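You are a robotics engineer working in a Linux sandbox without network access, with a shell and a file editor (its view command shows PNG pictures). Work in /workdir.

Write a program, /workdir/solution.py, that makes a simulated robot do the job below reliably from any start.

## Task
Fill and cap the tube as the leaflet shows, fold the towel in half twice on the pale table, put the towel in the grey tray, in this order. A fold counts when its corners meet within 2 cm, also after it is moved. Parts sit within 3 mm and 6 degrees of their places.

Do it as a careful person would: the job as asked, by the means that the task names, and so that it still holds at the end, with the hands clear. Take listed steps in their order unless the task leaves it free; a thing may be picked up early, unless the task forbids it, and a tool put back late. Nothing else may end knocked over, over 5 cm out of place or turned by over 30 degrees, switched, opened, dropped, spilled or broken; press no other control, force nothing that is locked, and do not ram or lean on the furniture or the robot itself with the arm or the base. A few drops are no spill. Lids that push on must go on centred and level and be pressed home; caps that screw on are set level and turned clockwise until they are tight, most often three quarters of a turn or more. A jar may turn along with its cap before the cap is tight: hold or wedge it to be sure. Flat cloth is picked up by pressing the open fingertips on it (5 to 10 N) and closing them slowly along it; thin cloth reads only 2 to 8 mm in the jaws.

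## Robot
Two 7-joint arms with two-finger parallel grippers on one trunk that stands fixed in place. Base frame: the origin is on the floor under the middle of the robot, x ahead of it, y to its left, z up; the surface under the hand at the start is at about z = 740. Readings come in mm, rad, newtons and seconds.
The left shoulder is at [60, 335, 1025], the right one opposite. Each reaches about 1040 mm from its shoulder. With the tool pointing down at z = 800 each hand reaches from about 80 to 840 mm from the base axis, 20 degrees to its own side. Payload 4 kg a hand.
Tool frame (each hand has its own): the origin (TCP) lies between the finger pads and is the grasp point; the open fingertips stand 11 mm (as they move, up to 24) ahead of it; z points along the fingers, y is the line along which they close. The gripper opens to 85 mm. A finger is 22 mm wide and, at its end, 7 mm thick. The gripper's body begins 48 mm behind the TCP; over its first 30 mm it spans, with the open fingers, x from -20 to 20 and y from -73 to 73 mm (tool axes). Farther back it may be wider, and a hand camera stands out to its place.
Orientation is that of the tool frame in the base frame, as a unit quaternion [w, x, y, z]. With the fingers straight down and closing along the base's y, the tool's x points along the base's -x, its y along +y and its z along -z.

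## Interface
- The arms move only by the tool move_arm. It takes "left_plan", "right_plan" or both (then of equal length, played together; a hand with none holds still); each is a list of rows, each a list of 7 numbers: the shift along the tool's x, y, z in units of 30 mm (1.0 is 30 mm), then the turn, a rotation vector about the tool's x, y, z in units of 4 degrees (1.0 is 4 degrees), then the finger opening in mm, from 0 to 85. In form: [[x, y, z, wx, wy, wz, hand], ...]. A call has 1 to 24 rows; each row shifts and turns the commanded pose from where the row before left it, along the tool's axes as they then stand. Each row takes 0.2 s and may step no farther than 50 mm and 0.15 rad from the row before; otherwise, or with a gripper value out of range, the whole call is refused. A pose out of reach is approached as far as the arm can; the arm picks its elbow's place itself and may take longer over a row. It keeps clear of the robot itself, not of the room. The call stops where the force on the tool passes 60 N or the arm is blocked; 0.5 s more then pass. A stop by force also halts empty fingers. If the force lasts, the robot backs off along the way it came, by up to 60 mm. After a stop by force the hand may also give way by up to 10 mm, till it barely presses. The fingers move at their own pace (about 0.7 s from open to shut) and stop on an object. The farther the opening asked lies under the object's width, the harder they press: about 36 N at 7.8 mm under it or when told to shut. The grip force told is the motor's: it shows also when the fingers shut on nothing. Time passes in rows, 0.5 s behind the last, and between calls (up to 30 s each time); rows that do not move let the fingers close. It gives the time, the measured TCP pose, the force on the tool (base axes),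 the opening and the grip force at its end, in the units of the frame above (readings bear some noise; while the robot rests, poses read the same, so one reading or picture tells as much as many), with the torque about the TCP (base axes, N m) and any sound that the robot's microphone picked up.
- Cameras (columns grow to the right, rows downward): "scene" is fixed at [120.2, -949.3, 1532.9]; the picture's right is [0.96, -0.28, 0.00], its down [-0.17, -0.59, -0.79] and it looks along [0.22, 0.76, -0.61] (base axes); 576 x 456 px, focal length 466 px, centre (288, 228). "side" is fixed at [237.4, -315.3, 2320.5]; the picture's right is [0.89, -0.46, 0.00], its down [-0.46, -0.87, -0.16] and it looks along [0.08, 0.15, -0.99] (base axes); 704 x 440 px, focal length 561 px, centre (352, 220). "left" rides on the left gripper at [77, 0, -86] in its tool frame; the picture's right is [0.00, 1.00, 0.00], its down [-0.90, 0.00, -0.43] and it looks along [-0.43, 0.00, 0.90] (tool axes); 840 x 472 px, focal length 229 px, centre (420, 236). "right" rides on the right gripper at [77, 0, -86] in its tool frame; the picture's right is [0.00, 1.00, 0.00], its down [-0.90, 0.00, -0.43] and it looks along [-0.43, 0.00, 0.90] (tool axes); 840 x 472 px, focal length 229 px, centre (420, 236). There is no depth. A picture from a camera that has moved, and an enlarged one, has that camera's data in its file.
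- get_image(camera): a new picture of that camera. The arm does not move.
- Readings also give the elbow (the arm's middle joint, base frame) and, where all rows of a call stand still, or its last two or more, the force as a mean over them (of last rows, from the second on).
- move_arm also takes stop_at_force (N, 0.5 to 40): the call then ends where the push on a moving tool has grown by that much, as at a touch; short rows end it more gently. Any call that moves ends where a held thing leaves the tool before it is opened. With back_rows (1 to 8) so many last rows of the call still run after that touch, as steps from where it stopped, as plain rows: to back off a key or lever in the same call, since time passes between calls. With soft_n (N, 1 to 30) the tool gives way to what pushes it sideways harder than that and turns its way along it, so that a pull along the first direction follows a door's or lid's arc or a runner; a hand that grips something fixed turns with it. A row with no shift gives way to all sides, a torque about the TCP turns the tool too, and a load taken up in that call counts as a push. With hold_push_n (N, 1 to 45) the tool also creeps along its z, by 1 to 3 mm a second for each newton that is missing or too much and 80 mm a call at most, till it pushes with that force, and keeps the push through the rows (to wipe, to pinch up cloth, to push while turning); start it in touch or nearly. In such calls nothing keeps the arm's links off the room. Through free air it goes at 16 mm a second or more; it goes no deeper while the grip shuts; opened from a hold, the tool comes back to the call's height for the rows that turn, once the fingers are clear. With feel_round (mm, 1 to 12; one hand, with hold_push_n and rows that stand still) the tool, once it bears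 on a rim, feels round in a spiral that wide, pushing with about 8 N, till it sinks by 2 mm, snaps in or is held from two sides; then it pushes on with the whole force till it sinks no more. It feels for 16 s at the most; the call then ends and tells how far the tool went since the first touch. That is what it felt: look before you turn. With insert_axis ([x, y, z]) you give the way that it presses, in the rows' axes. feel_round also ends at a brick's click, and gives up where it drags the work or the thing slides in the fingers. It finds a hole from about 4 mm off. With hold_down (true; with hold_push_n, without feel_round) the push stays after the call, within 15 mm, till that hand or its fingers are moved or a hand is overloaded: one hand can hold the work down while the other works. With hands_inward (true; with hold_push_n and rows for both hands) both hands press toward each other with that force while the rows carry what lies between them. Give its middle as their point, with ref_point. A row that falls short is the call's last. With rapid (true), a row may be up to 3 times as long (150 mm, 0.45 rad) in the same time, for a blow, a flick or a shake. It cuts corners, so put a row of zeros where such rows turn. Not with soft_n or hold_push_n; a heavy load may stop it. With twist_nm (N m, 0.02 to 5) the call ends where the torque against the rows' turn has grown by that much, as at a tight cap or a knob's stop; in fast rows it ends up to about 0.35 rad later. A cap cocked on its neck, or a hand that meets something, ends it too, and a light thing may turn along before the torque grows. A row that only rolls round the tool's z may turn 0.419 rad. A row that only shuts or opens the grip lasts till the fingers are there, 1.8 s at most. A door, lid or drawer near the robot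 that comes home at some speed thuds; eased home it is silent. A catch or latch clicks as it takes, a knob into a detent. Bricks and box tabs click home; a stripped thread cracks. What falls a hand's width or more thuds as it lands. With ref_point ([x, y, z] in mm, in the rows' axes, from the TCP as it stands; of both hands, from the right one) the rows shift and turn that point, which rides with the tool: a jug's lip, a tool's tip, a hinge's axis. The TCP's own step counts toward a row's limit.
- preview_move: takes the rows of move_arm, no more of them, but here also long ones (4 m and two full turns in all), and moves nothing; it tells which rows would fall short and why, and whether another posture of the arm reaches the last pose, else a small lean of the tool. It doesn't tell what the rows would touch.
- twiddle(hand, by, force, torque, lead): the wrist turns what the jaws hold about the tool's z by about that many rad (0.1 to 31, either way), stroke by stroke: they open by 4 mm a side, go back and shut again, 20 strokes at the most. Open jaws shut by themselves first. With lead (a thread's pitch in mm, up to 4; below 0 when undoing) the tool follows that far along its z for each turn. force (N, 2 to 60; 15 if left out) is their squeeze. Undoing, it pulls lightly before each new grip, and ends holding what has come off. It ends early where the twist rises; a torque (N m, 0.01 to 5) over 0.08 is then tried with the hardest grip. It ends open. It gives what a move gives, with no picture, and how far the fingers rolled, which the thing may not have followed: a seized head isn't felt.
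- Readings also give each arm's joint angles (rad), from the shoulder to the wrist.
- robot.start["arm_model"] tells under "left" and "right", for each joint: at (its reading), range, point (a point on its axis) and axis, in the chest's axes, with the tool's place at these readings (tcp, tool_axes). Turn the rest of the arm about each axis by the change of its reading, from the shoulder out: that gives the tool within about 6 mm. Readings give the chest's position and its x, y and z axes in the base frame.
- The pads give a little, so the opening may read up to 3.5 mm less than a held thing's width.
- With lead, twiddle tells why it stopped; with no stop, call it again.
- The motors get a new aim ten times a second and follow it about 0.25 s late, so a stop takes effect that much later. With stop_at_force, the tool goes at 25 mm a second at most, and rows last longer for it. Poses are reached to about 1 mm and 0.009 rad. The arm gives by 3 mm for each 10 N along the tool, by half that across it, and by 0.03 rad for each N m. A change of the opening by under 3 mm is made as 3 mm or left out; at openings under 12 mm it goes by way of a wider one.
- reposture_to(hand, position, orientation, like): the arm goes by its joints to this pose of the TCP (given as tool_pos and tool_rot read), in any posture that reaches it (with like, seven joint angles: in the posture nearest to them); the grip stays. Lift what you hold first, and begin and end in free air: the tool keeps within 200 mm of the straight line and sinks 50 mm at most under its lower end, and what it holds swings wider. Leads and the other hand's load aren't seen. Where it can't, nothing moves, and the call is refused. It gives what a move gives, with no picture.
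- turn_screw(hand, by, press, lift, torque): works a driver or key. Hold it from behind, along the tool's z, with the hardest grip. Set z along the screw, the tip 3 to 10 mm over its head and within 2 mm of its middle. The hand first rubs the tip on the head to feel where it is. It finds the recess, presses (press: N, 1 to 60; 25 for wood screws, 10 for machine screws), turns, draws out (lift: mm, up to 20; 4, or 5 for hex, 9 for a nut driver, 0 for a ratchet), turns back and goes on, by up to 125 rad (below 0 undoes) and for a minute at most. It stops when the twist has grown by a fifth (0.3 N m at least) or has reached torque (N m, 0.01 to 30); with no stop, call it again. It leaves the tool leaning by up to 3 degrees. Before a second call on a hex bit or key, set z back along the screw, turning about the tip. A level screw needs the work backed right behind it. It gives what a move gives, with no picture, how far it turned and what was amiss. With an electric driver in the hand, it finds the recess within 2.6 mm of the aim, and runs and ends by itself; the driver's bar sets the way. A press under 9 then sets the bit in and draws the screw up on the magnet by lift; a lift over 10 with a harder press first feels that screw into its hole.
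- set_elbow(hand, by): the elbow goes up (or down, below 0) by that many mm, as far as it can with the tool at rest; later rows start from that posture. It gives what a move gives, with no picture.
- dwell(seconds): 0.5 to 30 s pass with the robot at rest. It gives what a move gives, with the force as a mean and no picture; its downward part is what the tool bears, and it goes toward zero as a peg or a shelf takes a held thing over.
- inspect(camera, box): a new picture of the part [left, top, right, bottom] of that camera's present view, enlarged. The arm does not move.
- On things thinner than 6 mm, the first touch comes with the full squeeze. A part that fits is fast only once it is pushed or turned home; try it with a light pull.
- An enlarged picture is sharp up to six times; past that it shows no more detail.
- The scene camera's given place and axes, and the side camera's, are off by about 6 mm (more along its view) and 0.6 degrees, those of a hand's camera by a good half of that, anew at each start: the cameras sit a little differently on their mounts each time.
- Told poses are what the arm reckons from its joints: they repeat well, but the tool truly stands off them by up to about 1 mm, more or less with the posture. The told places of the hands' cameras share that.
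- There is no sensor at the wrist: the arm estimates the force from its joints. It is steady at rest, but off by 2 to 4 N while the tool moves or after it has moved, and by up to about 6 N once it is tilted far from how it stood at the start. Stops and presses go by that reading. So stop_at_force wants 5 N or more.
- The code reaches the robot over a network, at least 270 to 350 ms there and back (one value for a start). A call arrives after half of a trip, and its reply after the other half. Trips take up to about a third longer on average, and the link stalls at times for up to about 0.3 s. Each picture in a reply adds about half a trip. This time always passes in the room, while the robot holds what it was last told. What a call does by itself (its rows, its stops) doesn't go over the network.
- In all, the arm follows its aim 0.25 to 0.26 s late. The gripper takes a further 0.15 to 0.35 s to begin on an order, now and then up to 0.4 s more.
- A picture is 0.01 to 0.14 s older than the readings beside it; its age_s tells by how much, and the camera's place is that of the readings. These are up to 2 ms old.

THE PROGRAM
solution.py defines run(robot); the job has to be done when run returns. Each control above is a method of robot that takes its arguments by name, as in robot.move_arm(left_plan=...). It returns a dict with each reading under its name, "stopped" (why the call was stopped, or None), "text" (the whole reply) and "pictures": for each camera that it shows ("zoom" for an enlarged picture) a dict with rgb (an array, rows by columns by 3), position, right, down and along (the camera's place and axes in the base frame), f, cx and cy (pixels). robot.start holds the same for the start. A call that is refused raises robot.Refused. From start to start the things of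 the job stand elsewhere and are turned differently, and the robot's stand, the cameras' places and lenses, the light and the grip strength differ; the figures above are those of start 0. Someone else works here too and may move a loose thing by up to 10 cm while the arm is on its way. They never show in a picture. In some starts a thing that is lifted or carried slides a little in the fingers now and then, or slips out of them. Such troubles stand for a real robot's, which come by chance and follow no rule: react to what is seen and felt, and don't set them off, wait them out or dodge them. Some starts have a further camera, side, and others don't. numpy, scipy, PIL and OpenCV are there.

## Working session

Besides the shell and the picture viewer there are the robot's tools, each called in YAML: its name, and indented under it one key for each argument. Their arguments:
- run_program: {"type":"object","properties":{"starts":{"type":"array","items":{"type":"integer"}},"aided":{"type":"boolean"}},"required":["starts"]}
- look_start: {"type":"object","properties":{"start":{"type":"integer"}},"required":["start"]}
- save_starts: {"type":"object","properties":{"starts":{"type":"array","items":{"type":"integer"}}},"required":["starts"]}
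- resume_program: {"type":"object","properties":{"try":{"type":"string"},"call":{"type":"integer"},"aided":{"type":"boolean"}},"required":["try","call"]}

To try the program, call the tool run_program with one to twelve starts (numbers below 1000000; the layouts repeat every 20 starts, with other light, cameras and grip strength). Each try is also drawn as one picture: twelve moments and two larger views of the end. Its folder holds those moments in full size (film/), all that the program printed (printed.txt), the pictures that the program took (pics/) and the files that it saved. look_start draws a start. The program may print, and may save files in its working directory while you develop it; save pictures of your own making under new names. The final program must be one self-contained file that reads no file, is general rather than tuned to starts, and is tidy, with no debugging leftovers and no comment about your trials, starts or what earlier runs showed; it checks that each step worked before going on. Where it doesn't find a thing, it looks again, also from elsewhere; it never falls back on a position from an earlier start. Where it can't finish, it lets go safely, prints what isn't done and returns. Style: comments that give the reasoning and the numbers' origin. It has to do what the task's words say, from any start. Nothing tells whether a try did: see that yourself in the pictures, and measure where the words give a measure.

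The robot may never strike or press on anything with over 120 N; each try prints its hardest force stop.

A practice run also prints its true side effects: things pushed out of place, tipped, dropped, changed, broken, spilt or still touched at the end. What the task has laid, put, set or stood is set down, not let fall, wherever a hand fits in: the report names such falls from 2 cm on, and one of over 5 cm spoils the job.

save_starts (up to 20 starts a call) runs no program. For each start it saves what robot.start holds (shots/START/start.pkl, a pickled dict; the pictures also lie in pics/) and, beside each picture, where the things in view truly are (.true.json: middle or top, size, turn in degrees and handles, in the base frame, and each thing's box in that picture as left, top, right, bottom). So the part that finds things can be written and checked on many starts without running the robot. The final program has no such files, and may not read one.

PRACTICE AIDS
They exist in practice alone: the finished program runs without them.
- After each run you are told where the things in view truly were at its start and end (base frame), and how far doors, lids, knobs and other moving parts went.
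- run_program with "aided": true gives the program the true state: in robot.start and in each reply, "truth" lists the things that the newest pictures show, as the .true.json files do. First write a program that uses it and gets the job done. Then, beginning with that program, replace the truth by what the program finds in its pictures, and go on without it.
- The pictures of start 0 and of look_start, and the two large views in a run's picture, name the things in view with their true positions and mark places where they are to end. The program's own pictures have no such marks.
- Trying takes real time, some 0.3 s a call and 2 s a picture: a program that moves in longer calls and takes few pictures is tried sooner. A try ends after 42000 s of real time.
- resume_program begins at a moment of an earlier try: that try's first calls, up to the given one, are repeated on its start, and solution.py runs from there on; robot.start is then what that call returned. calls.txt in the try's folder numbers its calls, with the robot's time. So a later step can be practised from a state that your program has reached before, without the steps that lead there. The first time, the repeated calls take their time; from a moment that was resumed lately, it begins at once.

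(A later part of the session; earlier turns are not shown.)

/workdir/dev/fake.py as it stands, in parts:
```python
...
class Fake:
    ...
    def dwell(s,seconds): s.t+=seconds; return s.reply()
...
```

```bash
cd /workdir && for s in 64 66 69 73 74 76 79 80 82 88; do echo == $s; grep -B14 '@FOLD1' runs/038_start$s/log.txt | grep -E '@corner|@pinched|@landed|@down|@opened|@FOLD1' | cut -c1-200; done
```

```text
== 64
#61 t143 @corner left <319,-2 a90 r337/175 C> | 593,26,0 319,-3,7 502,-309,0 627,-422,1
#62 t143 @corner right <590,25 a92 r297/427 C> | 593,26,0 319,-3,7 502,-309,0 627,-422,1
#66 t159 @pinched left right | 592,13,-1 328,-15,-1 495,-302,0 637,-407,2 | l 337,-14,3 w4.3/22 r 576,11,1 w3.6/22
#73 t174 @landed <323,37 a90 r227/231 C> <328,-236 a87 r252/298 C> | 579,-233,189 580,28,191 321,40,1 331,-237,2
#76 t180 @landed <323,40 a90 r168/95 C> <329,-236 a88 r252/140 C> | 421,-224,63 418,37,66 321,40,1 331,-237,2
#77 t184 @down | 365,-222,9 359,40,11 321,41,0 325,-235,2 | l 359,33,14 w4.3/23 r 365,-210,14 w3.2/22
#78 t186 @opened | 346,-195,46 353,44,39 320,42,1 325,-236,2 | 
#81 t192 @FOLD1 | 320,-216,5 324,49,11 319,42,0 325,-236,2
== 66
#67 t168 @corner left <310,-26 a91 r371/177 C> | 584,-7,8 313,-24,5 456,-286,0 628,-439,0
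#68 t168 @corner right <584,-9 a100 r172/383 C> | 584,-7,8 313,-24,5 456,-286,0 628,-439,0
#72 t184 @pinched left right | 577,-21,15 316,-39,0 451,-275,0 629,-430,0 | l 328,-38,1 w4.5/25 r 569,-21,2 w3.8/24
#79 t199 @landed <328,-6 a90 r214/237 C> <320,-280 a88 r249/291 C> | 579,-263,208 580,-3,193 330,-5,0 321,-279,0
#82 t204 @landed <328,-5 a90 r170/90 C> <321,-280 a88 r257/133 C> | 414,-268,83 422,-9,67 330,-5,0 321,-279,0
#83 t209 @down | 357,-264,28 366,-4,12 323,-6,0 320,-279,0 | l 365,-14,14 w4.5/24 r 358,-255,14 w3.5/24
#84 t210 @opened | 345,-260,40 355,-10,44 324,-6,0 319,-279,0 | 
#87 t216 @FOLD1 | 324,-269,6 327,1,10 324,-6,0 319,-279,0
== 69
#61 t151 @corner left <319,19 a91 r397/176 C> | 592,56,0 320,20,7 474,-309,0 647,-364,28
#62 t151 @corner right <590,54 a87 r303/441 C> | 592,56,0 320,20,7 474,-309,0 647,-364,28
#65 t162 @pinched left right | 595,42,-1 322,6,1 471,-307,0 639,-349,49 | l 336,8,1 w4.4/29 r 578,39,1 w4.8/29
#72 t177 @landed <331,62 a89 r221/230 C> <323,-209 a87 r250/296 C> | 581,-213,193 580,58,193 331,64,0 324,-214,2
#75 t183 @landed <331,62 a90 r165/92 C> <322,-211 a89 r258/136 C> | 419,-212,68 426,65,69 331,64,0 324,-214,2
#76 t187 @down | 359,-208,12 368,67,14 321,61,0 321,-215,3 | l 367,55,15 w4.4/29 r 358,-188,14 w4.4/30
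#77 t189 @opened | 350,-192,47 356,63,45 321,61,0 321,-215,3 | 
#80 t194 @FOLD1 | 319,-200,8 328,71,6 321,61,0 321,-215,1
#277 t694 @corner left <292,53 a86 r362/178 C> | 283,-281,9 559,-287,6 564,52,2 292,53,3
#278 t694 @corner right <564,50 a91 r298/395 C> | 283,-281,9 559,-287,6 564,52,2 292,53,3
#283 t713 @pinched left right | 286,-271,8 562,-274,6 564,36,-1 295,40,0 | l 308,38,2 w4.4/29 r 550,36,1 w4.4/29
#290 t728 @landed <324,65 a87 r240/244 C> <317,-206 a92 r251/280 C> | 327,68,5 316,-210,2 581,-211,193 581,59,193
#293 t733 @landed <325,66 a89 r173/91 C> <315,-208 a90 r262/134 C> | 327,68,5 316,-210,2 412,-203,68 418,66,68
#294 t737 @down | 318,67,5 309,-210,2 352,-200,13 363,69,13 | l 362,56,15 w4.4/29 r 352,-182,15 w4.4/29
#295 t739 @opened | 319,67,5 309,-210,2 344,-185,50 352,56,45 | 
#298 t744 @FOLD1 | 318,67,3 309,-210,2 309,-196,9 322,71,7
== 73
#157 t408 @corner left <316,105 a89 r382/182 C> | 401,-172,0 618,-317,9 593,107,0 317,105,0
#158 t408 @corner right <590,107 a94 r260/419 C> | 401,-172,0 618,-317,9 593,107,0 317,105,0
#162 t424 @pinched left right | 400,-165,0 621,-307,12 593,97,-1 328,91,14 | l 332,91,2 w2.5/22 r 575,96,0 w3.6/29
#169 t439 @landed <307,79 a94 r185/263 C> <305,-193 a88 r236/284 C> | 307,79,0 308,-196,1 578,-152,183 580,106,208
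#172 t446 @landed <307,79 a93 r174/104 C> <307,-192 a88 r251/145 C> | 307,79,0 308,-196,1 398,-184,57 400,74,83
#173 t450 @down | 312,82,0 300,-196,1 344,-181,5 343,78,26 | l 343,74,13 w2.5/22 r 344,-170,15 w3.2/29
#174 t451 @opened | 311,82,0 303,-197,1 351,-183,19 334,70,33 | 
#177 t456 @FOLD1 | 311,82,0 300,-194,1 304,-182,8 319,75,8
== 74
#75 t162 @corner left <218,28 a93 r336/181 C> | 218,28,0 493,14,0 421,-373,59 179,-324,5
#76 t162 @corner right <494,14 a91 r285/365 C> | 218,28,0 493,14,0 421,-373,59 179,-324,5
#80 t178 @pinched left right | 219,13,1 491,2,-1 438,-378,46 176,-342,3 | l 234,13,1 w2.7/43 r 479,2,2 w3.9/43
#87 t193 @landed <259,48 a87 r231/235 C> <265,-227 a91 r257/299 C> | 536,42,194 536,-225,191 268,-229,0 264,48,0
#90 t198 @landed <262,50 a86 r168/77 C> <267,-228 a90 r253/143 C> | 352,54,68 358,-215,67 268,-229,0 264,48,0
#91 t202 @down | 298,55,13 304,-213,13 260,-231,0 260,45,0 | l 298,42,14 w2.7/43 r 303,-201,15 w3.9/43
#92 t204 @opened | 291,47,30 298,-201,47 261,-231,0 258,46,0 | 
#95 t209 @FOLD1 | 263,53,11 262,-216,11 261,-231,0 258,47,0
== 76
#89 t223 @corner left <320,-58 a92 r347/177 C> | 593,-23,3 320,-57,3 501,-375,11 639,-472,1
#90 t223 @corner right <588,-21 a90 r247/348 C> | 593,-23,3 320,-57,3 501,-375,11 639,-472,1
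#93 t230 @pinched left right | 585,-36,16 324,-71,0 498,-375,5 641,-457,1 | l 338,-70,2 w4.4/37 r 576,-36,0 w4.0/37
#100 t245 @landed <312,-13 a90 r229/246 C> <300,-281 a88 r245/278 C> | 577,-275,210 581,-18,193 313,-11,0 305,-288,1
#103 t251 @landed <315,-12 a90 r170/96 C> <305,-282 a89 r257/147 C> | 393,-272,85 405,-13,68 313,-11,0 305,-288,1
#104 t254 @down | 341,-267,31 352,-8,13 307,-13,0 307,-287,4 | l 351,-20,14 w4.0/37 r 342,-259,15 w4.0/37
#105 t256 @opened | 329,-265,39 342,-13,43 307,-13,0 306,-288,2 | 
#108 t261 @FOLD1 | 307,-274,6 314,-4,9 307,-13,0 306,-288,0
== 79
#111 t273 @corner left <287,24 a92 r355/176 C> | 289,23,0 563,39,0 353,-184,0 321,-402,29
#112 t273 @corner right <563,39 a91 r286/108 C> | 289,23,0 563,39,0 353,-184,0 321,-402,29
#115 t281 @pinched left right | 292,11,-1 563,29,0 350,-165,0 320,-355,56 | l 305,12,2 w4.4/31 r 549,28,1 w4.4/31
#122 t297 @landed <308,37 a89 r227/255 C> <312,-235 a90 r251/302 C> | 581,37,191 580,-234,194 312,-240,0 311,37,3
#125 t302 @landed <309,39 a88 r171/95 C> <313,-237 a89 r252/135 C> | 404,42,66 407,-228,68 313,-240,0 311,37,3
#126 t305 @down | 348,44,12 351,-227,13 307,-241,0 300,35,3 | l 345,33,15 w4.4/30 r 349,-212,15 w4.4/30
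#127 t307 @opened | 338,31,47 349,-210,46 307,-241,0 301,35,3 | 
#130 t312 @FOLD1 | 306,43,13 310,-227,16 307,-241,0 300,35,0
== 80
#110 t271 @corner left <293,63 a89 r449/180 C> | 293,65,0 568,46,0 434,-253,0 277,-326,0
#111 t271 @corner right <568,47 a90 r295/348 C> | 293,65,0 568,46,0 434,-253,0 277,-326,0
#115 t286 @pinched left right | 293,49,-1 564,33,7 440,-245,0 269,-331,0 | l 309,48,1 w4.4/29 r 553,34,1 w2.8/27
#122 t302 @landed <326,90 a89 r246/239 C> <309,-180 a93 r265/270 C> | 580,61,194 580,-210,201 310,-183,0 326,94,1
#125 t307 @landed <326,92 a90 r159/93 C> <311,-181 a93 r245/125 C> | 421,93,68 402,-179,76 310,-183,0 326,94,1
#126 t310 @down | 364,98,13 347,-173,21 311,-184,0 315,90,1 | l 362,84,15 w4.4/28 r 348,-160,15 w2.8/26
#127 t312 @opened | 369,85,41 339,-169,28 311,-184,0 315,90,1 | 
#130 t318 @FOLD1 | 323,95,16 327,-170,8 311,-184,0 315,90,1
#241 t569 @corner left <319,25 a89 r336/181 C> | 320,25,0 592,51,1 539,-299,5 384,-374,36
#242 t569 @corner right <591,53 a93 r285/397 C> | 320,25,0 592,51,1 539,-299,5 384,-374,36
#247 t587 @pinched left right | 325,11,0 588,40,13 649,-380,7 376,-377,38 | l 337,11,1 w4.4/29 r 577,39,1 w2.8/25
#254 t601 @landed <325,83 a88 r245/275 C> <311,-189 a89 r270/289 C> | 581,56,194 580,-206,208 312,-192,0 325,85,6
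#257 t607 @landed <325,85 a89 r165/96 C> <313,-191 a88 r266/131 C> | 420,80,68 405,-182,81 312,-192,0 325,85,6
#258 t610 @down | 363,85,13 349,-178,27 312,-192,0 317,82,6 | l 361,76,15 w4.4/28 r 350,-167,15 w2.8/24
#259 t611 @opened | 357,71,46 338,-182,18 313,-193,0 317,82,6 | 
#262 t616 @FOLD1 | 320,83,11 332,-181,9 313,-193,0 318,82,6
== 82
#104 t270 @corner left <254,11 a87 r413/184 C> | 253,9,0 527,11,0 515,-429,4 244,-406,4
#105 t270 @corner right <524,8 a90 r291/394 C> | 253,9,0 527,11,0 515,-429,4 244,-406,4
#109 t284 @pinched left right | 263,-2,2 522,-4,14 526,-405,4 248,-412,13 | l 271,-3,1 w4.1/30 r 509,-5,1 w4.1/43
#116 t299 @landed <305,12 a88 r220/284 C> <311,-261 a90 r247/288 C> | 573,10,195 573,-251,208 311,-262,0 306,13,0
#119 t304 @landed <305,13 a88 r177/96 C> <309,-260 a89 r246/150 C> | 401,11,69 406,-248,83 311,-262,0 306,13,0
#120 t308 @down | 343,12,15 345,-248,28 307,-264,0 302,13,0 | l 342,5,14 w4.1/30 r 344,-235,15 w4.1/43
#121 t309 @opened | 333,15,39 341,-229,42 306,-263,0 300,13,0 | 
#124 t314 @FOLD1 | 308,21,7 304,-242,10 306,-263,0 300,13,0
== 88
#63 t153 @corner left <292,78 a92 r352/176 C> | 290,78,0 564,56,0 405,-260,0 238,-324,1
#64 t153 @corner right <561,55 a94 r221/286 C> | 290,78,0 564,56,0 405,-260,0 238,-324,1
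#68 t169 @pinched left right | 292,64,-1 564,43,0 415,-251,0 247,-340,3 | l 308,63,2 w2.8/44 r 546,45,0 w4.3/43
#75 t184 @landed <316,84 a88 r218/241 C> <321,-188 a91 r234/283 C> | 578,78,185 580,-188,194 321,-190,0 316,85,0
#78 t189 @landed <317,84 a89 r159/73 C> <319,-188 a90 r241/141 C> | 409,89,60 415,-181,69 321,-190,0 316,85,0
#79 t192 @down | 352,89,10 357,-180,14 314,-192,0 305,84,0 | l 353,77,14 w2.5/43 r 356,-163,15 w4.0/43
#80 t194 @opened | 344,68,46 354,-168,47 314,-192,0 305,84,0 | 
#83 t199 @FOLD1 | 306,85,6 314,-182,13 314,-193,0 305,84,0
```

```bash
cd /workdir && cat > /tmp/mc.py <<'E'
import numpy as np
rng=np.random.default_rng(0); N=200000
def sim(shift=10.5,adapt=False,check=None,ax=4.,tr=1.0,meas=1.5):
    n=lambda s:rng.normal(0,s,N)
    common=n(1.8)
    a=5.7+(shift-9)+common+n(2.8); r=14.5+(shift-9)+common+n(2.9)
    a_x=ax+n(2.5); r_x=ax-4+n(3)
    b=31-1.45*r+n(2.5)
    ok=np.ones(N,bool)
    am,bm=a+n(meas),31-1.45*(r+n(meas))
    if check: ok=(am<check)&(bm<check+1)&(am>-8)
    E=np.maximum(a,0)+n(2)
    if adapt: L4=E-np.maximum(am,0)+am/2-bm/2*0.8-0.2*4+n(2.7)
    else: L4=E-np.maximum(a,0).mean()/2-b.mean()/2+n(2.7)
    x4=n(3)+2
    X=np.c_[0*a,a_x,x4+r_x+n(3),x4]; Y=np.c_[0*a,a+1+n(1.5),L4+b,L4]
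    X=X+rng.normal(0,2.3*tr,X.shape); Y=Y+rng.normal(0,1.9*tr,Y.shape)
    D=np.hypot(X[:,:,None]-X[:,None],Y[:,:,None]-Y[:,None]).max((1,2))
    return 'mean %.1f  P>20 %.3f  P>22 %.3f redo %.2f'%(D[ok].mean(),(D[ok]>20).mean(),(D[ok]>22).mean(),1-ok.mean())
for sh in (9,10,11,12): print(sh,sim(sh), '|', sim(sh,True))
print('ax2',sim(10.5,ax=2),sim(10.5,True,ax=2))
for c in (11,13,15): print('check',c,sim(10.5,True,c,ax=2),sim(10.5,False,c,ax=2))
print('no transfer noise',sim(10.5,True,ax=2,tr=0))
E
python /tmp/mc.py; ls runs/038_start64/ | head -30; ls runs/038_start64/*.png | wc -l
```

```text
9 mean 15.4  P>20 0.135  P>22 0.069 redo 0.00 | mean 15.1  P>20 0.123  P>22 0.059 redo 0.00
10 mean 15.1  P>20 0.117  P>22 0.058 redo 0.00 | mean 14.8  P>20 0.102  P>22 0.045 redo 0.00
11 mean 15.0  P>20 0.107  P>22 0.051 redo 0.00 | mean 14.7  P>20 0.092  P>22 0.038 redo 0.00
12 mean 15.0  P>20 0.109  P>22 0.051 redo 0.00 | mean 14.7  P>20 0.090  P>22 0.037 redo 0.00
ax2 mean 14.8  P>20 0.107  P>22 0.052 redo 0.00 mean 14.5  P>20 0.092  P>22 0.040 redo 0.00
check 11 mean 13.5  P>20 0.045  P>22 0.016 redo 0.35 mean 13.8  P>20 0.052  P>22 0.021 redo 0.35
check 13 mean 13.9  P>20 0.057  P>22 0.021 redo 0.18 mean 14.2  P>20 0.067  P>22 0.028 redo 0.18
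check 15 mean 14.2  P>20 0.069  P>22 0.027 redo 0.08 mean 14.5  P>20 0.082  P>22 0.036 redo 0.08
no transfer noise mean 13.4  P>20 0.040  P>22 0.014 redo 0.00
002_left.pkl
002_left.png
004_left.pkl
004_left.png
006_left.pkl
006_left.png
008_left.pkl
008_left.png
010_left.pkl
010_left.png
011_leftz.pkl
011_leftz.png
014_right.pkl
014_right.png
017_right.pkl
017_right.png
019_right.pkl
019_right.png
022_right.pkl
022_right.png
024_right.pkl
024_right.png
026_right.pkl
026_right.png
037_left.pkl
037_left.png
040_left.pkl
040_left.png
050_left.pkl
050_left.png
64
```

```bash
cd /workdir && cp solution.py /tmp/sol_x38.py && cat > solution.py <<'E'
import time
def run(robot):
    print('begin', time.strftime('%H:%M:%S'))
    robot.dwell(seconds=8)
    print('end', time.strftime('%H:%M:%S'))
E
nproc; free -g | head -2
```

```text
2
               total        used        free      shared  buff/cache   available
Mem:               3           0           3           0           0           3
```

run_program:
  starts: [0]
  aided: true

```text
start 0: the program ran to its end; ended at 9 s after 1 calls; force stops 0; side effects: none; picture: runs/039_start0/film.png
truly, at the start (base frame, mm): clear tube middle [503.0, 201.0, 837.0], turned -99.0 degrees; practice shuttle middle [294.0, 255.0, 790.0], turned 95.0 degrees; practice shuttle middle [372.0, 285.0, 790.0], turned -165.0 degrees; practice shuttle middle [462.0, 306.0, 790.0], turned -138.0 degrees; practice shuttle middle [403.0, 163.0, 790.0], turned 95.0 degrees; pull cap middle [299.0, 153.0, 761.0], turned 95.0 degrees; towel middle [338.0, -124.0, 761.0], its own corners [[247.0, -118.0, 743.0], [323.0, -68.0, 743.0], [306.0, -39.0, 774.0], [440.0, -260.0, 754.0]], 25% lying open; pale table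 top [615.0, -125.0, 740.0], turned -90.0 degrees; grey tray top [419.0, -487.0, 744.0], turned 91.0 degrees; shuttle board middle [398.0, 213.0, 746.0], turned -85.0 degrees; tube leaflet middle [743.0, -179.0, 873.0], turned -89.0 degrees
truly, at the end (base frame, mm): clear tube middle [503.0, 201.0, 837.0], turned -99.0 degrees; practice shuttle middle [294.0, 255.0, 790.0], turned 95.0 degrees; practice shuttle middle [372.0, 285.0, 790.0], turned -165.0 degrees; practice shuttle middle [462.0, 306.0, 790.0], turned -138.0 degrees; practice shuttle middle [403.0, 163.0, 790.0], turned 95.0 degrees; pull cap middle [299.0, 153.0, 761.0], turned 95.0 degrees; towel middle [338.0, -124.0, 761.0], its own corners [[247.0, -118.0, 743.0], [323.0, -68.0, 743.0], [306.0, -39.0, 774.0], [440.0, -260.0, 754.0]], 25% lying open; pale table top [615.0, -125.0, 740.0], turned -90.0 degrees; grey tray top [419.0, -487.0, 744.0], turned 91.0 degrees; shuttle board middle [398.0, 213.0, 746.0], turned -85.0 degrees; tube leaflet middle [743.0, -179.0, 873.0], turned -89.0 degrees
begin 23:49:56
end 23:50:16
```

run_program:
  starts: [1]
  aided: true

```text
start 1: the program ran to its end; ended at 9 s after 1 calls; force stops 0; side effects: none; picture: runs/040_start1/film.png
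truly, at the start (base frame, mm): clear tube middle [470.0, 105.0, 835.0], turned -22.0 degrees; practice shuttle middle [287.0, 327.0, 790.0], turned -119.0 degrees; practice shuttle middle [401.0, 281.0, 790.0], turned 83.0 degrees; practice shuttle middle [497.0, 331.0, 787.0], turned -146.0 degrees; practice shuttle middle [388.0, 180.0, 790.0], turned 83.0 degrees; pull cap middle [285.0, 192.0, 761.0], turned 83.0 degrees; towel middle [370.0, -163.0, 762.0], its own corners [[273.0, -147.0, 744.0], [350.0, -103.0, 744.0], [354.0, -79.0, 764.0], [448.0, -313.0, 751.0]], 27% lying open; pale table top [615.0, -125.0, 740.0], turned -90.0 degrees; grey tray top [384.0, -503.0, 744.0], turned 90.0 degrees; shuttle board middle [394.0, 230.0, 746.0], turned -97.0 degrees
truly, at the end (base frame, mm): clear tube middle [470.0, 105.0, 835.0], turned -22.0 degrees; practice shuttle middle [287.0, 327.0, 790.0], turned -119.0 degrees; practice shuttle middle [401.0, 281.0, 790.0], turned 83.0 degrees; practice shuttle middle [497.0, 331.0, 787.0], turned -146.0 degrees; practice shuttle middle [388.0, 180.0, 790.0], turned 83.0 degrees; pull cap middle [285.0, 192.0, 761.0], turned 83.0 degrees; towel middle [370.0, -163.0, 762.0], its own corners [[273.0, -147.0, 744.0], [350.0, -103.0, 744.0], [354.0, -79.0, 764.0], [448.0, -313.0, 751.0]], 27% lying open; pale table top [615.0, -125.0, 740.0], turned -90.0 degrees; grey tray top [384.0, -503.0, 744.0], turned 90.0 degrees; shuttle board middle [394.0, 230.0, 746.0], turned -97.0 degrees
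begin 23:51:11
end 23:51:30
```

```bash
cd /workdir && cat dev/mont.py | head -20; ls runs/038_start82/12[4-9]*.png runs/038_start69/08[0-4]*.png; python dev/mont.py /tmp/m.png 2 1.0 runs/038_start82/125_left.png runs/038_start82/126_right.png runs/038_start69/081_left.png runs/038_start69/082_right.png runs/038_start80/131_left.png runs/038_start80/132_right.png
```

```text
import sys
from PIL import Image, ImageDraw
# usage: mont.py out cols scale files...
out,cols,scale=sys.argv[1],int(sys.argv[2]),float(sys.argv[3]); fs=sys.argv[4:]
ims=[]
for f in fs:
    rot=f.endswith('@'); f=f.rstrip('@')
    im=Image.open(f).convert('RGB')
    if rot: im=im.rotate(180)
    im=im.resize((int(im.width*scale),int(im.height*scale)),Image.LANCZOS)
    ImageDraw.Draw(im).text((4,4),'/'.join(f.split('/')[-3:]).replace('/pics','').replace('.png',''),fill=(255,0,255),font_size=13); ims.append(im)
w=max(i.width for i in ims);h=max(i.height for i in ims)
M=Image.new('RGB',(w*cols,h*((len(ims)+cols-1)//cols)))
for j,im in enumerate(ims): M.paste(im,((j%cols)*w,(j//cols)*h))
M.save(out)
runs/038_start69/081_left.png
runs/038_start69/082_right.png
runs/038_start82/125_left.png
runs/038_start82/126_right.png
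```

View /tmp/m.png

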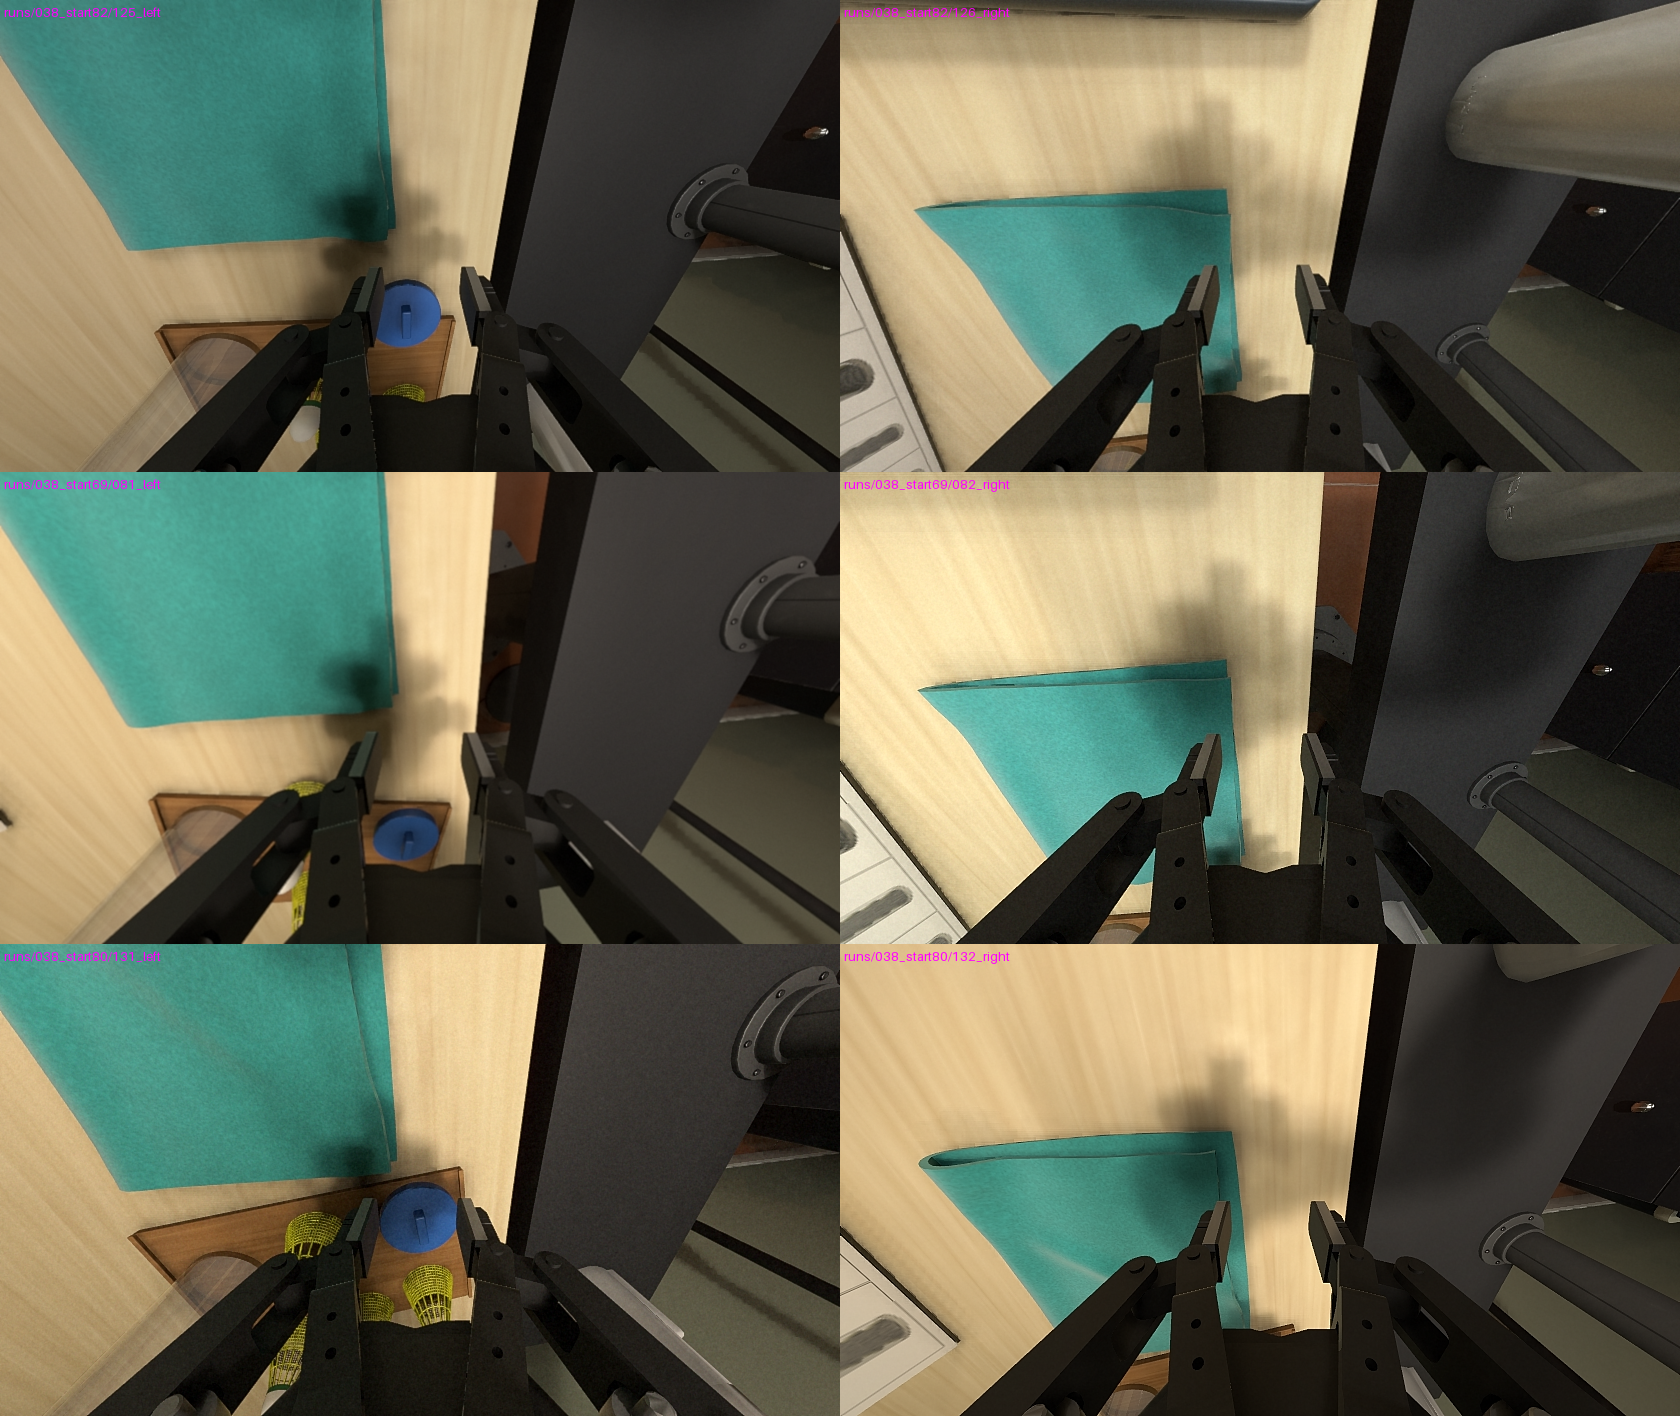

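```bash
cd /workdir && grep -E '@heap|@tail |@pinched|@taut|@sheet|@amiss' runs/038_start71/log.txt | cut -c1-230; python dev/tailstats.py 038
```

```text
#28 t52 @heap False None <328,-240 a117 r8/8> <342,-271 a72 r63/8> <559,-297 a62 r153/109> <450,-80 a118 r61/96> <360,-118 a107 r68/8> <342,-186 a178 r8/8> | 340,-178,0 409,-121,1 402,-96,16 559,-293,5
#33 t65 @pinched right | 340,-178,0 409,-121,1 403,-96,15 563,-290,10 | r 541,-277,-3 w4.3/42
#40 t84 @tail -250.0 <351,-116 a90 r78/97 C> d267 a17 e0 | 459,-269,0 351,-116,4 402,-341,55 396,-353,262
#46 t104 @pinched left | 468,-272,0 362,-127,12 406,-368,24 396,-413,218 | l 362,-133,0 w4.3/42
#49 t115 @taut 450.0 [-0.6, 1.8, -0.6] | 447,-111,143 403,16,349 436,-373,152 414,-414,347
#59 t144 @tail -207.9 | 464,-133,0 321,-140,3 451,-332,55 383,-365,263
#65 t162 @tail -290.0 | 494,-205,0 361,-84,3 468,-390,59 415,-352,264
#71 t181 @tail -159.8 <488,-147 a95 r114/74 C> d245 a15 e1 <380,-130 a94 r68/113 C> d249 a18 e0 | 377,-129,0 340,-204,3 396,-309,59 381,-388,266
#77 t195 @pinched left | 401,-126,0 350,-193,3 408,-321,37 380,-447,221 | l 474,-152,2 w3.9/42
#80 t206 @taut 447.4 [-0.7, 1.6, -0.9] | 402,-26,263 390,18,195 417,-272,197 414,-463,348
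#90 t235 @tail -70.0 | 378,-227,0 449,-131,0 388,-339,53 414,-405,267
#97 t256 @tail -250.0 <477,-189 a98 r147/98 C> d203 a15 e1 <384,-92 a87 r98/149 C> d288 a49 e0 <384,-92 a87 r98/149 C> d288 a37 e1 | 379,-124,26 383,-92,2 472,-374,61 396,-353,267
#103 t270 @pinched left | 398,-137,21 399,-105,2 491,-427,34 395,-413,223 | l 468,-182,3 w4.7/42
#106 t281 @taut 447.6 [-0.6, 1.1, -2.3] | 407,-33,269 387,28,215 517,-391,164 379,-447,351
#117 t311 @heap False [383.6 -96.1] <413,-377 a91 r121/210 C> <522,-377 a126 r105/120> <574,-308 a95 r79/108 C> <448,51 a104 r8/8> <359,36 a83 r199/84 C> | 408,35,0 445,53,0 410,-374,0 569,-324,28
#122 t323 @pinched right | 390,13,-2 446,53,0 409,-373,0 560,-325,30 | r 380,17,0 w6.6/24
#136 t357 @heap True [ 404.2 -349. ] <357,-427 a86 r8/145> <414,-406 a110 r83/64 C> <515,-70 a97 r67/157 C> <478,-4 a54 r78/29> | 459,-50,0 481,-66,0 415,-400,0 356,-257,-1
#141 t370 @pinched right | 459,-50,0 477,-66,0 416,-377,0 360,-270,-1 | r 389,-358,4 w4.3/42
#148 t388 @tail -26.2 <513,-221 a96 r148/411 C> d193 a15 e1 <370,-163 a76 r60/72 C> d219 a2 e0 | 368,-168,1 441,-185,7 386,-361,231 502,-401,60
#154 t401 @pinched left | 381,-173,-2 424,-182,8 386,-420,187 518,-440,27 | l 387,-182,1 w4.7/28
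#157 t412 @taut 447.6 [-0.6, 1.6, -1.3] | 391,26,323 402,-108,154 418,-420,314 379,-364,151
#167 t441 @tail -65.7 <374,-127 a92 r131/122 C> d254 a43 e0 <374,-127 a92 r131/122 C> d254 a48 e1 | 373,-125,4 446,-184,13 402,-357,228 463,-443,53
#174 t468 @pinched left | 382,-141,28 428,-175,10 401,-417,184 490,-446,20 | l 378,-148,1 w2.7/43
#177 t479 @taut 450.6 [0.0, -0.3, -1.8] | 404,19,365 393,-103,131 425,-433,311 369,-364,142
#187 t506 @tail -108.0 <469,-231 a105 r137/57 C> d162 a19 e1 <353,-109 a85 r128/73 C> d275 a31 e0 <353,-109 a85 r128/73 C> d275 a53 e1 | 352,-111,2 437,-176,36 417,-361,229 420,-457,51
#194 t526 @pinched left | 365,-118,15 442,-180,30 417,-420,183 460,-449,17 | l 361,-128,2 w2.3/36
#197 t537 @taut 449.5 [1.4, 0.4, -0.6] | 404,20,350 423,-106,113 424,-448,310 356,-363,135
#207 t565 @tail -206.1 <351,-142 a92 r207/65 C> d244 a29 e0 | 458,-109,2 430,-214,0 426,-392,228 370,-423,41
#213 t580 @pinched left | 443,-99,1 423,-208,0 427,-451,184 354,-413,34 | l 380,-153,3 w3.5/43
#216 t591 @taut 446.7 [0.5, 2.8, -1.7] | 421,46,239 388,-70,241 377,-455,325 369,-268,200
#228 t627 @tail -26.1 <472,-185 a94 r94/136 C> d203 a2 e1 | 413,-192,0 362,-160,33 383,-367,224 491,-382,44
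#234 t641 @pinched left | 414,-191,0 390,-166,37 382,-427,178 514,-404,15 | l 464,-175,3 w3.9/43
#237 t651 @taut 404.2 [-2.0, 3.1, -1.9] | 443,25,203 389,-24,262 382,-383,312 475,-400,127
#241 t659 @sheet -1 [273.2  11. ] None | 426,10,0 421,-9,33 421,-368,80 415,-393,0
#245 t670 @sheet -1 [273.2  11. ] None | 421,22,0 431,-9,30 421,-368,79 392,-404,0
#256 t694 @heap False [ 392.8 -154.1] <401,-409 a84 r75/129 C> <545,-377 a83 r461/122 C> <460,42 a112 r77/116> <393,44 a105 r190/75 C> | 416,27,0 403,11,26 473,-264,11 401,-401,0
#261 t706 @pinched right | 408,20,10 411,14,30 472,-258,11 379,-384,0 | r 412,16,3 w7.4/39
#267 t720 @tail -70.2 <489,-191 a99 r100/190 C> d205 a24 e1 <356,-189 a98 r133/93 C> d195 a14 e0 | 403,-374,262 407,-383,283 354,-188,0 364,-188,6
#273 t734 @pinched left | 403,-434,218 407,-443,239 370,-182,0 382,-177,10 | l 478,-190,2 w3.5/43
#276 t744 @taut 405.9 [-0.3, 4.5, -2.7] | 398,-399,347 387,-412,225 397,22,202 388,-36,251
#280 t752 @sheet -1 [273.2  11. ] None | 437,-379,116 420,-408,22 412,33,0 441,-20,13
038_start63 
    t44 #23 P[c3 6 w3.2] |e286 (-250 z286 D288/29 D288/59) |e265 (-208 z285 f272/34 D244/5) L4.0 T449.0 |e305 (-290 z288 D309/28 D309/57) 
    t176 #73 P[c1 17 w3.6] |e216 (-70 z264 N214/26 f217/18) L7.2 |e217 (-28 z265 f212/16 f208/0) L4.8 T418.2 sheet- sheet- |e252 (-110 z263 N221/11 f264/21) L4.4 T385.5 sheet+ 
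    t372 #150 AMISS:a pose was out of reach  
    t393 #157 AMISS:a pose was out of reach  
    t412 #164 AMISS:a pose was out of reach  
    t431 #171 AMISS:a pose was out of reach  
    t449 #178 AMISS:a pose was out of reach  
    t467 #185 AMISS:a pose was out of reach  
    t484 #192 AMISS:a pose was out of reach  
    t502 #199 AMISS:a pose was out of reach 
038_start64 
    t48 #24 P[c3 28 w3.2] |e277 (-265 z261 N204/3 f280/51 f280/45) L4.3 T414.0 sheet+ 
    t135 #58 HEM 4.3 3.6 FOLDING FOLD1 TRAY t315 AMISS:forced | 288,-440,14 282 
    t336 #142 DBL P[c2 30 w13.7] |e-55 
    t384 #162 DBL P[c2 78 w4.3] |e185 (-202 z232 f200/24) L4.3 T389.7 sheet- sheet- |e177 (-160 z226 D180/36 D180/53) L4.7 T447.8 |e263 (-242 z228 D269/16) L4.7 T447.8 |e229 (-112 z218) |e271 (-284 z231) |e170 (-22 z222 D170/26) L0.0 L0.0 L0.0 |e258 (-202 z229) 
    t753 #299
038_start66 
    t48 #24 P[c3 24 w4.8] |e278 (-250 z270 f278/51 f278/58) |e256 (-208 z267 N237/10 f260/32 f260/54) L4.8 T411.8 sheet+ 
    t158 #64 HEM 4.5 3.8 FOLDING FOLD1 TRAY t338 AMISS:the towel does not lie f 
    t359 #149 DBL P[c3 26 w8.3] |e-3 
    t407 #168 DBL P[c1 161 w11.5] |e-9 
    t462 #189 DBL P[c3 21 w4.5] |e252 (-205 z248) |e268 (-163 z250 D270/47 D270/46) |e250 (-246 z253 D255/25) L4.8 T450.9 |e260 (-116 z253 N252/13) L3.8 T413.4 sheet+ 
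    t636 #254 HEM 2.9 4.8 AMISS:stopped in row 11 (left  
    t686 #270 P[c2 28 w4.8] |e263 (-250 z272 N159/16) |e254 (-208 z274 f193/8)
038_start69 
    t49 #24 P[c3 21 w4.8] |e277 (-250 z269 N163/26 f279/58 f279/29) L4.4 T413.4 sheet+ 
    t143 #58 HEM 4.4 4.8 FOLDING FOLD1 TRAY t295 AMISS:forced | 360,-383,12 362 
    t314 #136 DBL P[c3 26 w12.9] |e-60 
    t365 #155 DBL P[c2 92 w5.3] |e158 
    t429 #177 DBL P[c0 43 w4.4] |e201 (-204 z214 D202/57 D202/48 f143/6) L4.4 T382.1 sheet- sheet- |e220 (-162 z215) |e214 (-244 z222 N217/27 f196/6) L4.4 T395.2 sheet- sheet- |e287 (-114 z215 N170/2) L3.9 T367.6 sheet+ 
    t686 #274 HEM 4.4 4.4 FOLDING FOLD1
038_start71 
    t52 #28 P[c3 26 w4.3] |e261 (-250 z262 D267/17) L4.3 T450.0 |e244 (-208 z263) |e291 (-290 z264) |e248 (-160 z266 f245/15 N249/18) L3.9 T447.4 |e264 (-70 z267) |e283 (-250 z267 f203/15 D288/49 D288/37) L4.7 T447.6 
    t311 #117 P[c0 11 w6.6] |e154 
    t357 #136 DBL P[c2 33 w4.3] |e214 (-26 z231 f193/15 D219/2) L4.7 T447.6 |e249 (-66 z228 D254/43 D254/48) L2.7 T450.6 |e266 (-108 z229 f162/19 D275/31 D275/53) L2.3 T449.5 |e267 (-206 z228 f244/29) L3.5 T446.7 |e222 (-26 z224 f203/2) L3.9 T404.2 sheet- sheet- 
    t694 #256 P[c1 2 w7.4] |e197 (-70 z283 f205/24 N195/14) L3.5 T405.9 sheet-
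038_start73 
    t50 #25 P[c3 22 w3.2] |e265 (-250 z270 D261/4) L4.0 T450.1 |e263 (-208 z272) |e278 (-290 z272 D287/19) 
    t180 #72 P[c1 28 w4.3] |e268 (-70 z267 f278/32 f278/49) L4.3 T449.3 |e233 (-28 z268 f148/5 f239/18 f239/58) L4.3 T425.1 sheet- sheet- |e274 (-110 z264 N247/7 f275/8) L4.3 T392.3 sheet+ 
    t398 #154 HEM 2.5 3.6 FOLDING FOLD1 AMISS:the towel does not lie f 
    t475 #188 DBL P[c3 28 w4.7] |e264 (-113 z237 f255/6) L5.0 T403.8 sheet- sheet- |e253 (-70 z236) |e296 (-153 z236 f183/13) L4.7 T334.8 sheet- sheet- |e277 (-23 z235 f286/39 N193/22) L4.3 T383.1 sheet+ 
    t732 #285 HEM 3.6 4.3
038_start74 
    t69 #38 P[c3 20 w8.1] |e252 (-220 z255 f265/34 N199/12) L3.9 T374.6 sheet+ 
    t154 #72 HEM 2.7 3.9 FOLDING FOLD1 TRAY t310 AMISS:forced | 270,-422,10 274 
    t330 #151 DBL P[c2 26 w8.7] |e19 
    t381 #171 DBL P[c3 161 w6.3] |e133 
    t440 #193 DBL P[c2 13 w8.7] |e-82 
    t495 #214 DBL P[c2 4 w7.2] |e9 
    t543 #233 DBL P[c0 65 w3.9] |e62 
    t602 #254 DBL P[c2 40 w8.4] |e114 
    t659 #275 DBL P[c0 29 w7.2] |e246 (-254 z234 f256/58 f256/41 N223/5) L3.9 T383.9 sheet+ 
    t743 #309
038_start76 
    t47 #24 P[c3 18 w4.8] |e256 (-250 z271 f220/4 D260/32) L4.0 T448.6 |e270 (-208 z270 f205/4) |e242 (-290 z273 N245/14) L4.4 T415.5 sheet+ 
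    t214 #86 HEM 4.4 4.0 FOLDING FOLD1 TRAY t359 AMISS:forced | 258,-458,15 268 
    t378 #165 DBL P[c3 29 w8.4] |e2 
    t428 #186 DBL P[c2 145 w8.4] |e-24 
    t483 #207 DBL P[c0 4 w10.4] |e185 (-208 z231) |e230 (-165 z232 N235/40 N235/49) L4.8 T358.9 sheet+ 
    t580 #246 HEM 4.4 2.4 AMISS:stopped in row 6 (right  
    t644 #264 P[c2 22 w14.0] |e-166 
    t692 #284 DBL P[c3 93 w8.0] |e52 
    t740 #303 DBL P[c1 19 w7.6]
038_start79 
    t46 #24 P[c3 22 w5.3] |e255 (-250 z271) |e249 (-208 z272 f253/28) L4.4 T448.8 |e281 (-290 z272 f273/11 D292/22) |e256 (-160 z268 N250/0 f223/0) L5.3 |e252 (-70 z264 N261/11) L4.4 T414.3 sheet+ 
    t265 #108 HEM 4.4 4.4 FOLDING FOLD1 TRAY t413 AMISS:forced | 296,-409,9 303, 
    t432 #187 DBL P[c0 23 w12.8] |e-52 
    t481 #206 DBL P[c2 113 w12.1] |e-13 
    t539 #228 DBL P[c3 42 w10.4] |e-116 
    t593 #249 DBL P[c1 84 w8.8] |e-81 
    t646 #270 DBL P[c3 31 w15.1] |e-99 
    t698 #291 DBL P[c1 66 w11.2] |e-58 
    t754 #312 DBL
038_start80 
    t45 #24 P[c3 14 w3.2] |e223 (-250 z281 f188/2 N225/30 N225/54) L4.8 T372.5 sheet- sheet- |e236 (-208 z282 f256/28) L4.8 T450.3 |e230 (-290 z283 f237/28 N209/3) L4.8 T363.6 sheet+ 
    t262 #107 HEM 4.4 2.8 FOLDING FOLD1 TRAY t415 AMISS:forced | 308,-436,11 322 
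    t435 #186 DBL P[c2 34 w4.8] |e211 (-113 z237 N221/20 f213/18) L5.2 |e218 (-70 z234 N239/28) L4.4 T394.8 sheet+ 
    t561 #238 HEM 4.4 2.8 FOLDING FOLD1 TRAY t721
038_start82 
    t52 #25 P[c3 9 w2.9] |e219 (-250 z284 f234/59 f234/23) L6.1 |e225 (-208 z286 f248/31) L4.3 T448.0 |e243 (-290 z287) |e263 (-160 z286 f278/27 N216/4) L4.1 T377.3 sheet+ 
    t261 #101 HEM 4.1 4.1 FOLDING FOLD1 TRAY t418 AMISS:forced | 294,-427,10 285 
    t438 #181 DBL P[c2 30 w10.7] |e-54 
    t486 #200 DBL P[c3 112 w13.6] |e-87 
    t542 #223 DBL P[c2 132 w9.6] |e-67 
    t590 #242 DBL P[c3 24 w9.6] |e20 
    t648 #263 DBL P[c0 61 w7.2] |e145 
    t712 #286 DBL P[c0 17 w8.4] |e265 (-258 z225) |e261 (-210 z225)
038_start88 
    t51 #25 P[c3 10 w2.8] |e236 (-250 z284 f238/54 f238/47 N196/4) L4.0 T373.5 sheet+ 
    t145 #60 HEM 2.8 4.3 FOLDING FOLD1 TRAY t303 AMISS:forced | 308,-396,9 310, 
    t322 #140 DBL P[c0 24 w11.2] |e-35 
    t370 #159 DBL P[c3 86 w7.8] |e220 (-273 z178 f233/54 f233/27) |e183 (-225 z178 N143/15 f210/29 f210/43) L4.7 T383.3 sheet- sheet- |e183 (-37 z154) |e160 
    t538 #223 DBL P[c0 40 w4.0] |e181 (-294 z220) |e197 (-252 z223 f152/5) L11.5 |e249 (-204 z226 f254/23 N198/8) L2.8 T398.6 sheet- sheet- |e247 (-16 z237 f267/42) L5.3
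```

```bash
cd /workdir && cat dev/tailstats.py
```

```text
import sys,re,glob,numpy as np
for run in sys.argv[1:]:
  for d in sorted(glob.glob(f'/workdir/runs/{run}_start*')):
    out=[]; fold=False
    for l in open(d+'/log.txt'):
        tt=re.match(r'#\d+ t(\d+)',l)
        if '@heap' in l: out.append('\n    t%s #%s'%(tt.group(1),l.split()[0][1:])+(' DBL' if '@heap True' in l else '')); fold=False
        if '@AMISS' in l or '@amiss' in l: out.append('AMISS:'+l.split('@')[1][6:30])
        if '@FOLD1' in l: out.append('FOLD1')
        if '@TRAY' in l: out.append('TRAY t'+tt.group(1))
        if fold: continue
        m=re.search(r'@pinched right \| (.*?) \| r (\S+) w(\S+)/',l)
        if m:
            C=np.array([[int(v) for v in c.split(',')] for c in m.group(1).split()],float); t=np.array([int(v) for v in m.group(2).split(',')])
            dd=np.linalg.norm(C[:,:2]-t[:2],axis=1); out.append('P[c%d %.0f w%s]'%(dd.argmin(),dd.min(),m.group(3)))
        m=re.search(r'tailend \[.*\] (\S+)',l)
        if m: out.append('|e%.0f'%float(m.group(1)))
        m=re.search(r'@tail (\S+)(.*)\| (.*)',l)
        if m:
            C=np.array([[int(v) for v in c.split(',')] for c in m.group(3).split()],float); a=C[:,2].argmax()
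            tips=[(np.array([int(x),int(y)]),int(dd),int(aa)) for x,y,dd,aa in re.findall(r'<(-?\d+),(-?\d+) [^>]*> d(\d+) a(\d+)',m.group(2))]
            s=''
            for p,dd,aa in tips:
                e=np.linalg.norm(C[:,:2]-p,axis=1); k=e.argmin()
                s+=' '+({3-a:'N',(a+2)%4:'D'}.get(k,'S') if e[k]<15 else 'f')+'%d/%d'%(dd,aa)
            out.append('(%.0f z%d%s)'%(float(m.group(1)),C[a,2],s))
        m=re.search(r'@pinched left \| (.*?) \| l (\S+) w(\S+)/',l)
        if m: out.append('L'+m.group(3))
        m=re.search(r'@pinched left right \| .* w(\S+)/.* w(\S+)/',l)
        if m: out.append('HEM %s %s'%m.groups())
        m=re.search(r'@taut (\S+)',l)
        if m: out.append('T'+m.group(1))
        if '@sheet' in l: out.append('sheet'+('+' if ' C>' in l else '-'))
        if '@landed' in l: out.append('FOLDING'); fold=True
    print(d[-11:],*out)
```

```bash
cd /workdir && cat > /tmp/cand.py <<'E'
import sys,re,glob,numpy as np
rows=[]
for run in ('036','037','038'):
  for d in sorted(glob.glob(f'/workdir/runs/{run}_start*')):
    cur=None; end=None
    for l in open(d+'/log.txt'):
        m=re.search(r'tailend \[\s*(\S+)\s+(\S+)\s*\] (\S+)',l)
        if m: end=np.array([float(m.group(1)),float(m.group(2))])
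        m=re.search(r'@tail (\S+)(.*)\| (.*)',l)
        if m:
            C=np.array([[int(v) for v in c.split(',')] for c in m.group(3).split()],float); a=C[:,2].argmax()
            tips=[(np.array([int(x),int(y)]),int(an),int(r1),int(r2),int(dd),int(aa),int(e)) for x,y,an,r1,r2,dd,aa,e in re.findall(r'<(-?\d+),(-?\d+) a(\d+) r(\d+)/(\d+)[^>]*> d(\d+) a(\d+) e(\d)',m.group(2))]
            cur=dict(tips=tips,C=C,a=a,end=end,d=d[-11:],yaw=float(m.group(1)),res='',n=l.split()[0]); 
            if end is None: cur['end']=np.array([0,C[:,1].max()])
        m=re.search(r'@corner left <(-?\d+),(-?\d+)',l)
        if m and cur and 'tip' not in cur:
            p=np.array([int(m.group(1)),int(m.group(2))])
            c=[t for t in cur['tips'] if np.linalg.norm(t[0]-p)<35]
            if c: cur['tip']=min(c,key=lambda t:t[5]); rows.append(cur)
        if '@heap' in l: cur=None
        if not cur: continue
        m=re.search(r'@pinched left \| (.*?) \| l (\S+) w(\S+)/',l)
        if m: cur['res']+=' L'+m.group(3)
        m=re.search(r'@taut (\S+)',l)
        if m: cur['res']+=' T%.0f'%float(m.group(1))
        if '@sheet' in l: cur['res']+=(' +' if ' C>' in l else ' -')
out=[]
for r in rows:
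    p,an,r1,r2,dd,aa,e=r['tip']; C=r['C']; a=r['a']; E=np.linalg.norm(C[:,:2]-p,axis=1); k=E.argmin()
    lab={3-a:'N',(a+2)%4:'D'}.get(k,'S') if E[k]<15 else 'f'
    out.append(('OK ' if '+' in r['res'] else 'bad',lab,int(r['end'][1]-p[1]),'d%d as%d ang%d run%d/%d e%d'%(dd,aa,an,(r1,r2)[e],(r2,r1)[e],e),r['res'],r['d'],r['n']))
for o in sorted(out): print(*o)
E
python /tmp/cand.py
```

```text
Traceback (most recent call last):
  File "/tmp/cand.py", line 13, in <module>
    cur=dict(tips=tips,C=C,a=a,end=end,d=d[-11:],yaw=float(m.group(1)),res='',n=l.split()[0]);
                                                     ~~~~~^^^^^^^^^^^^
ValueError: could not convert string to float: '<210,-114'
```

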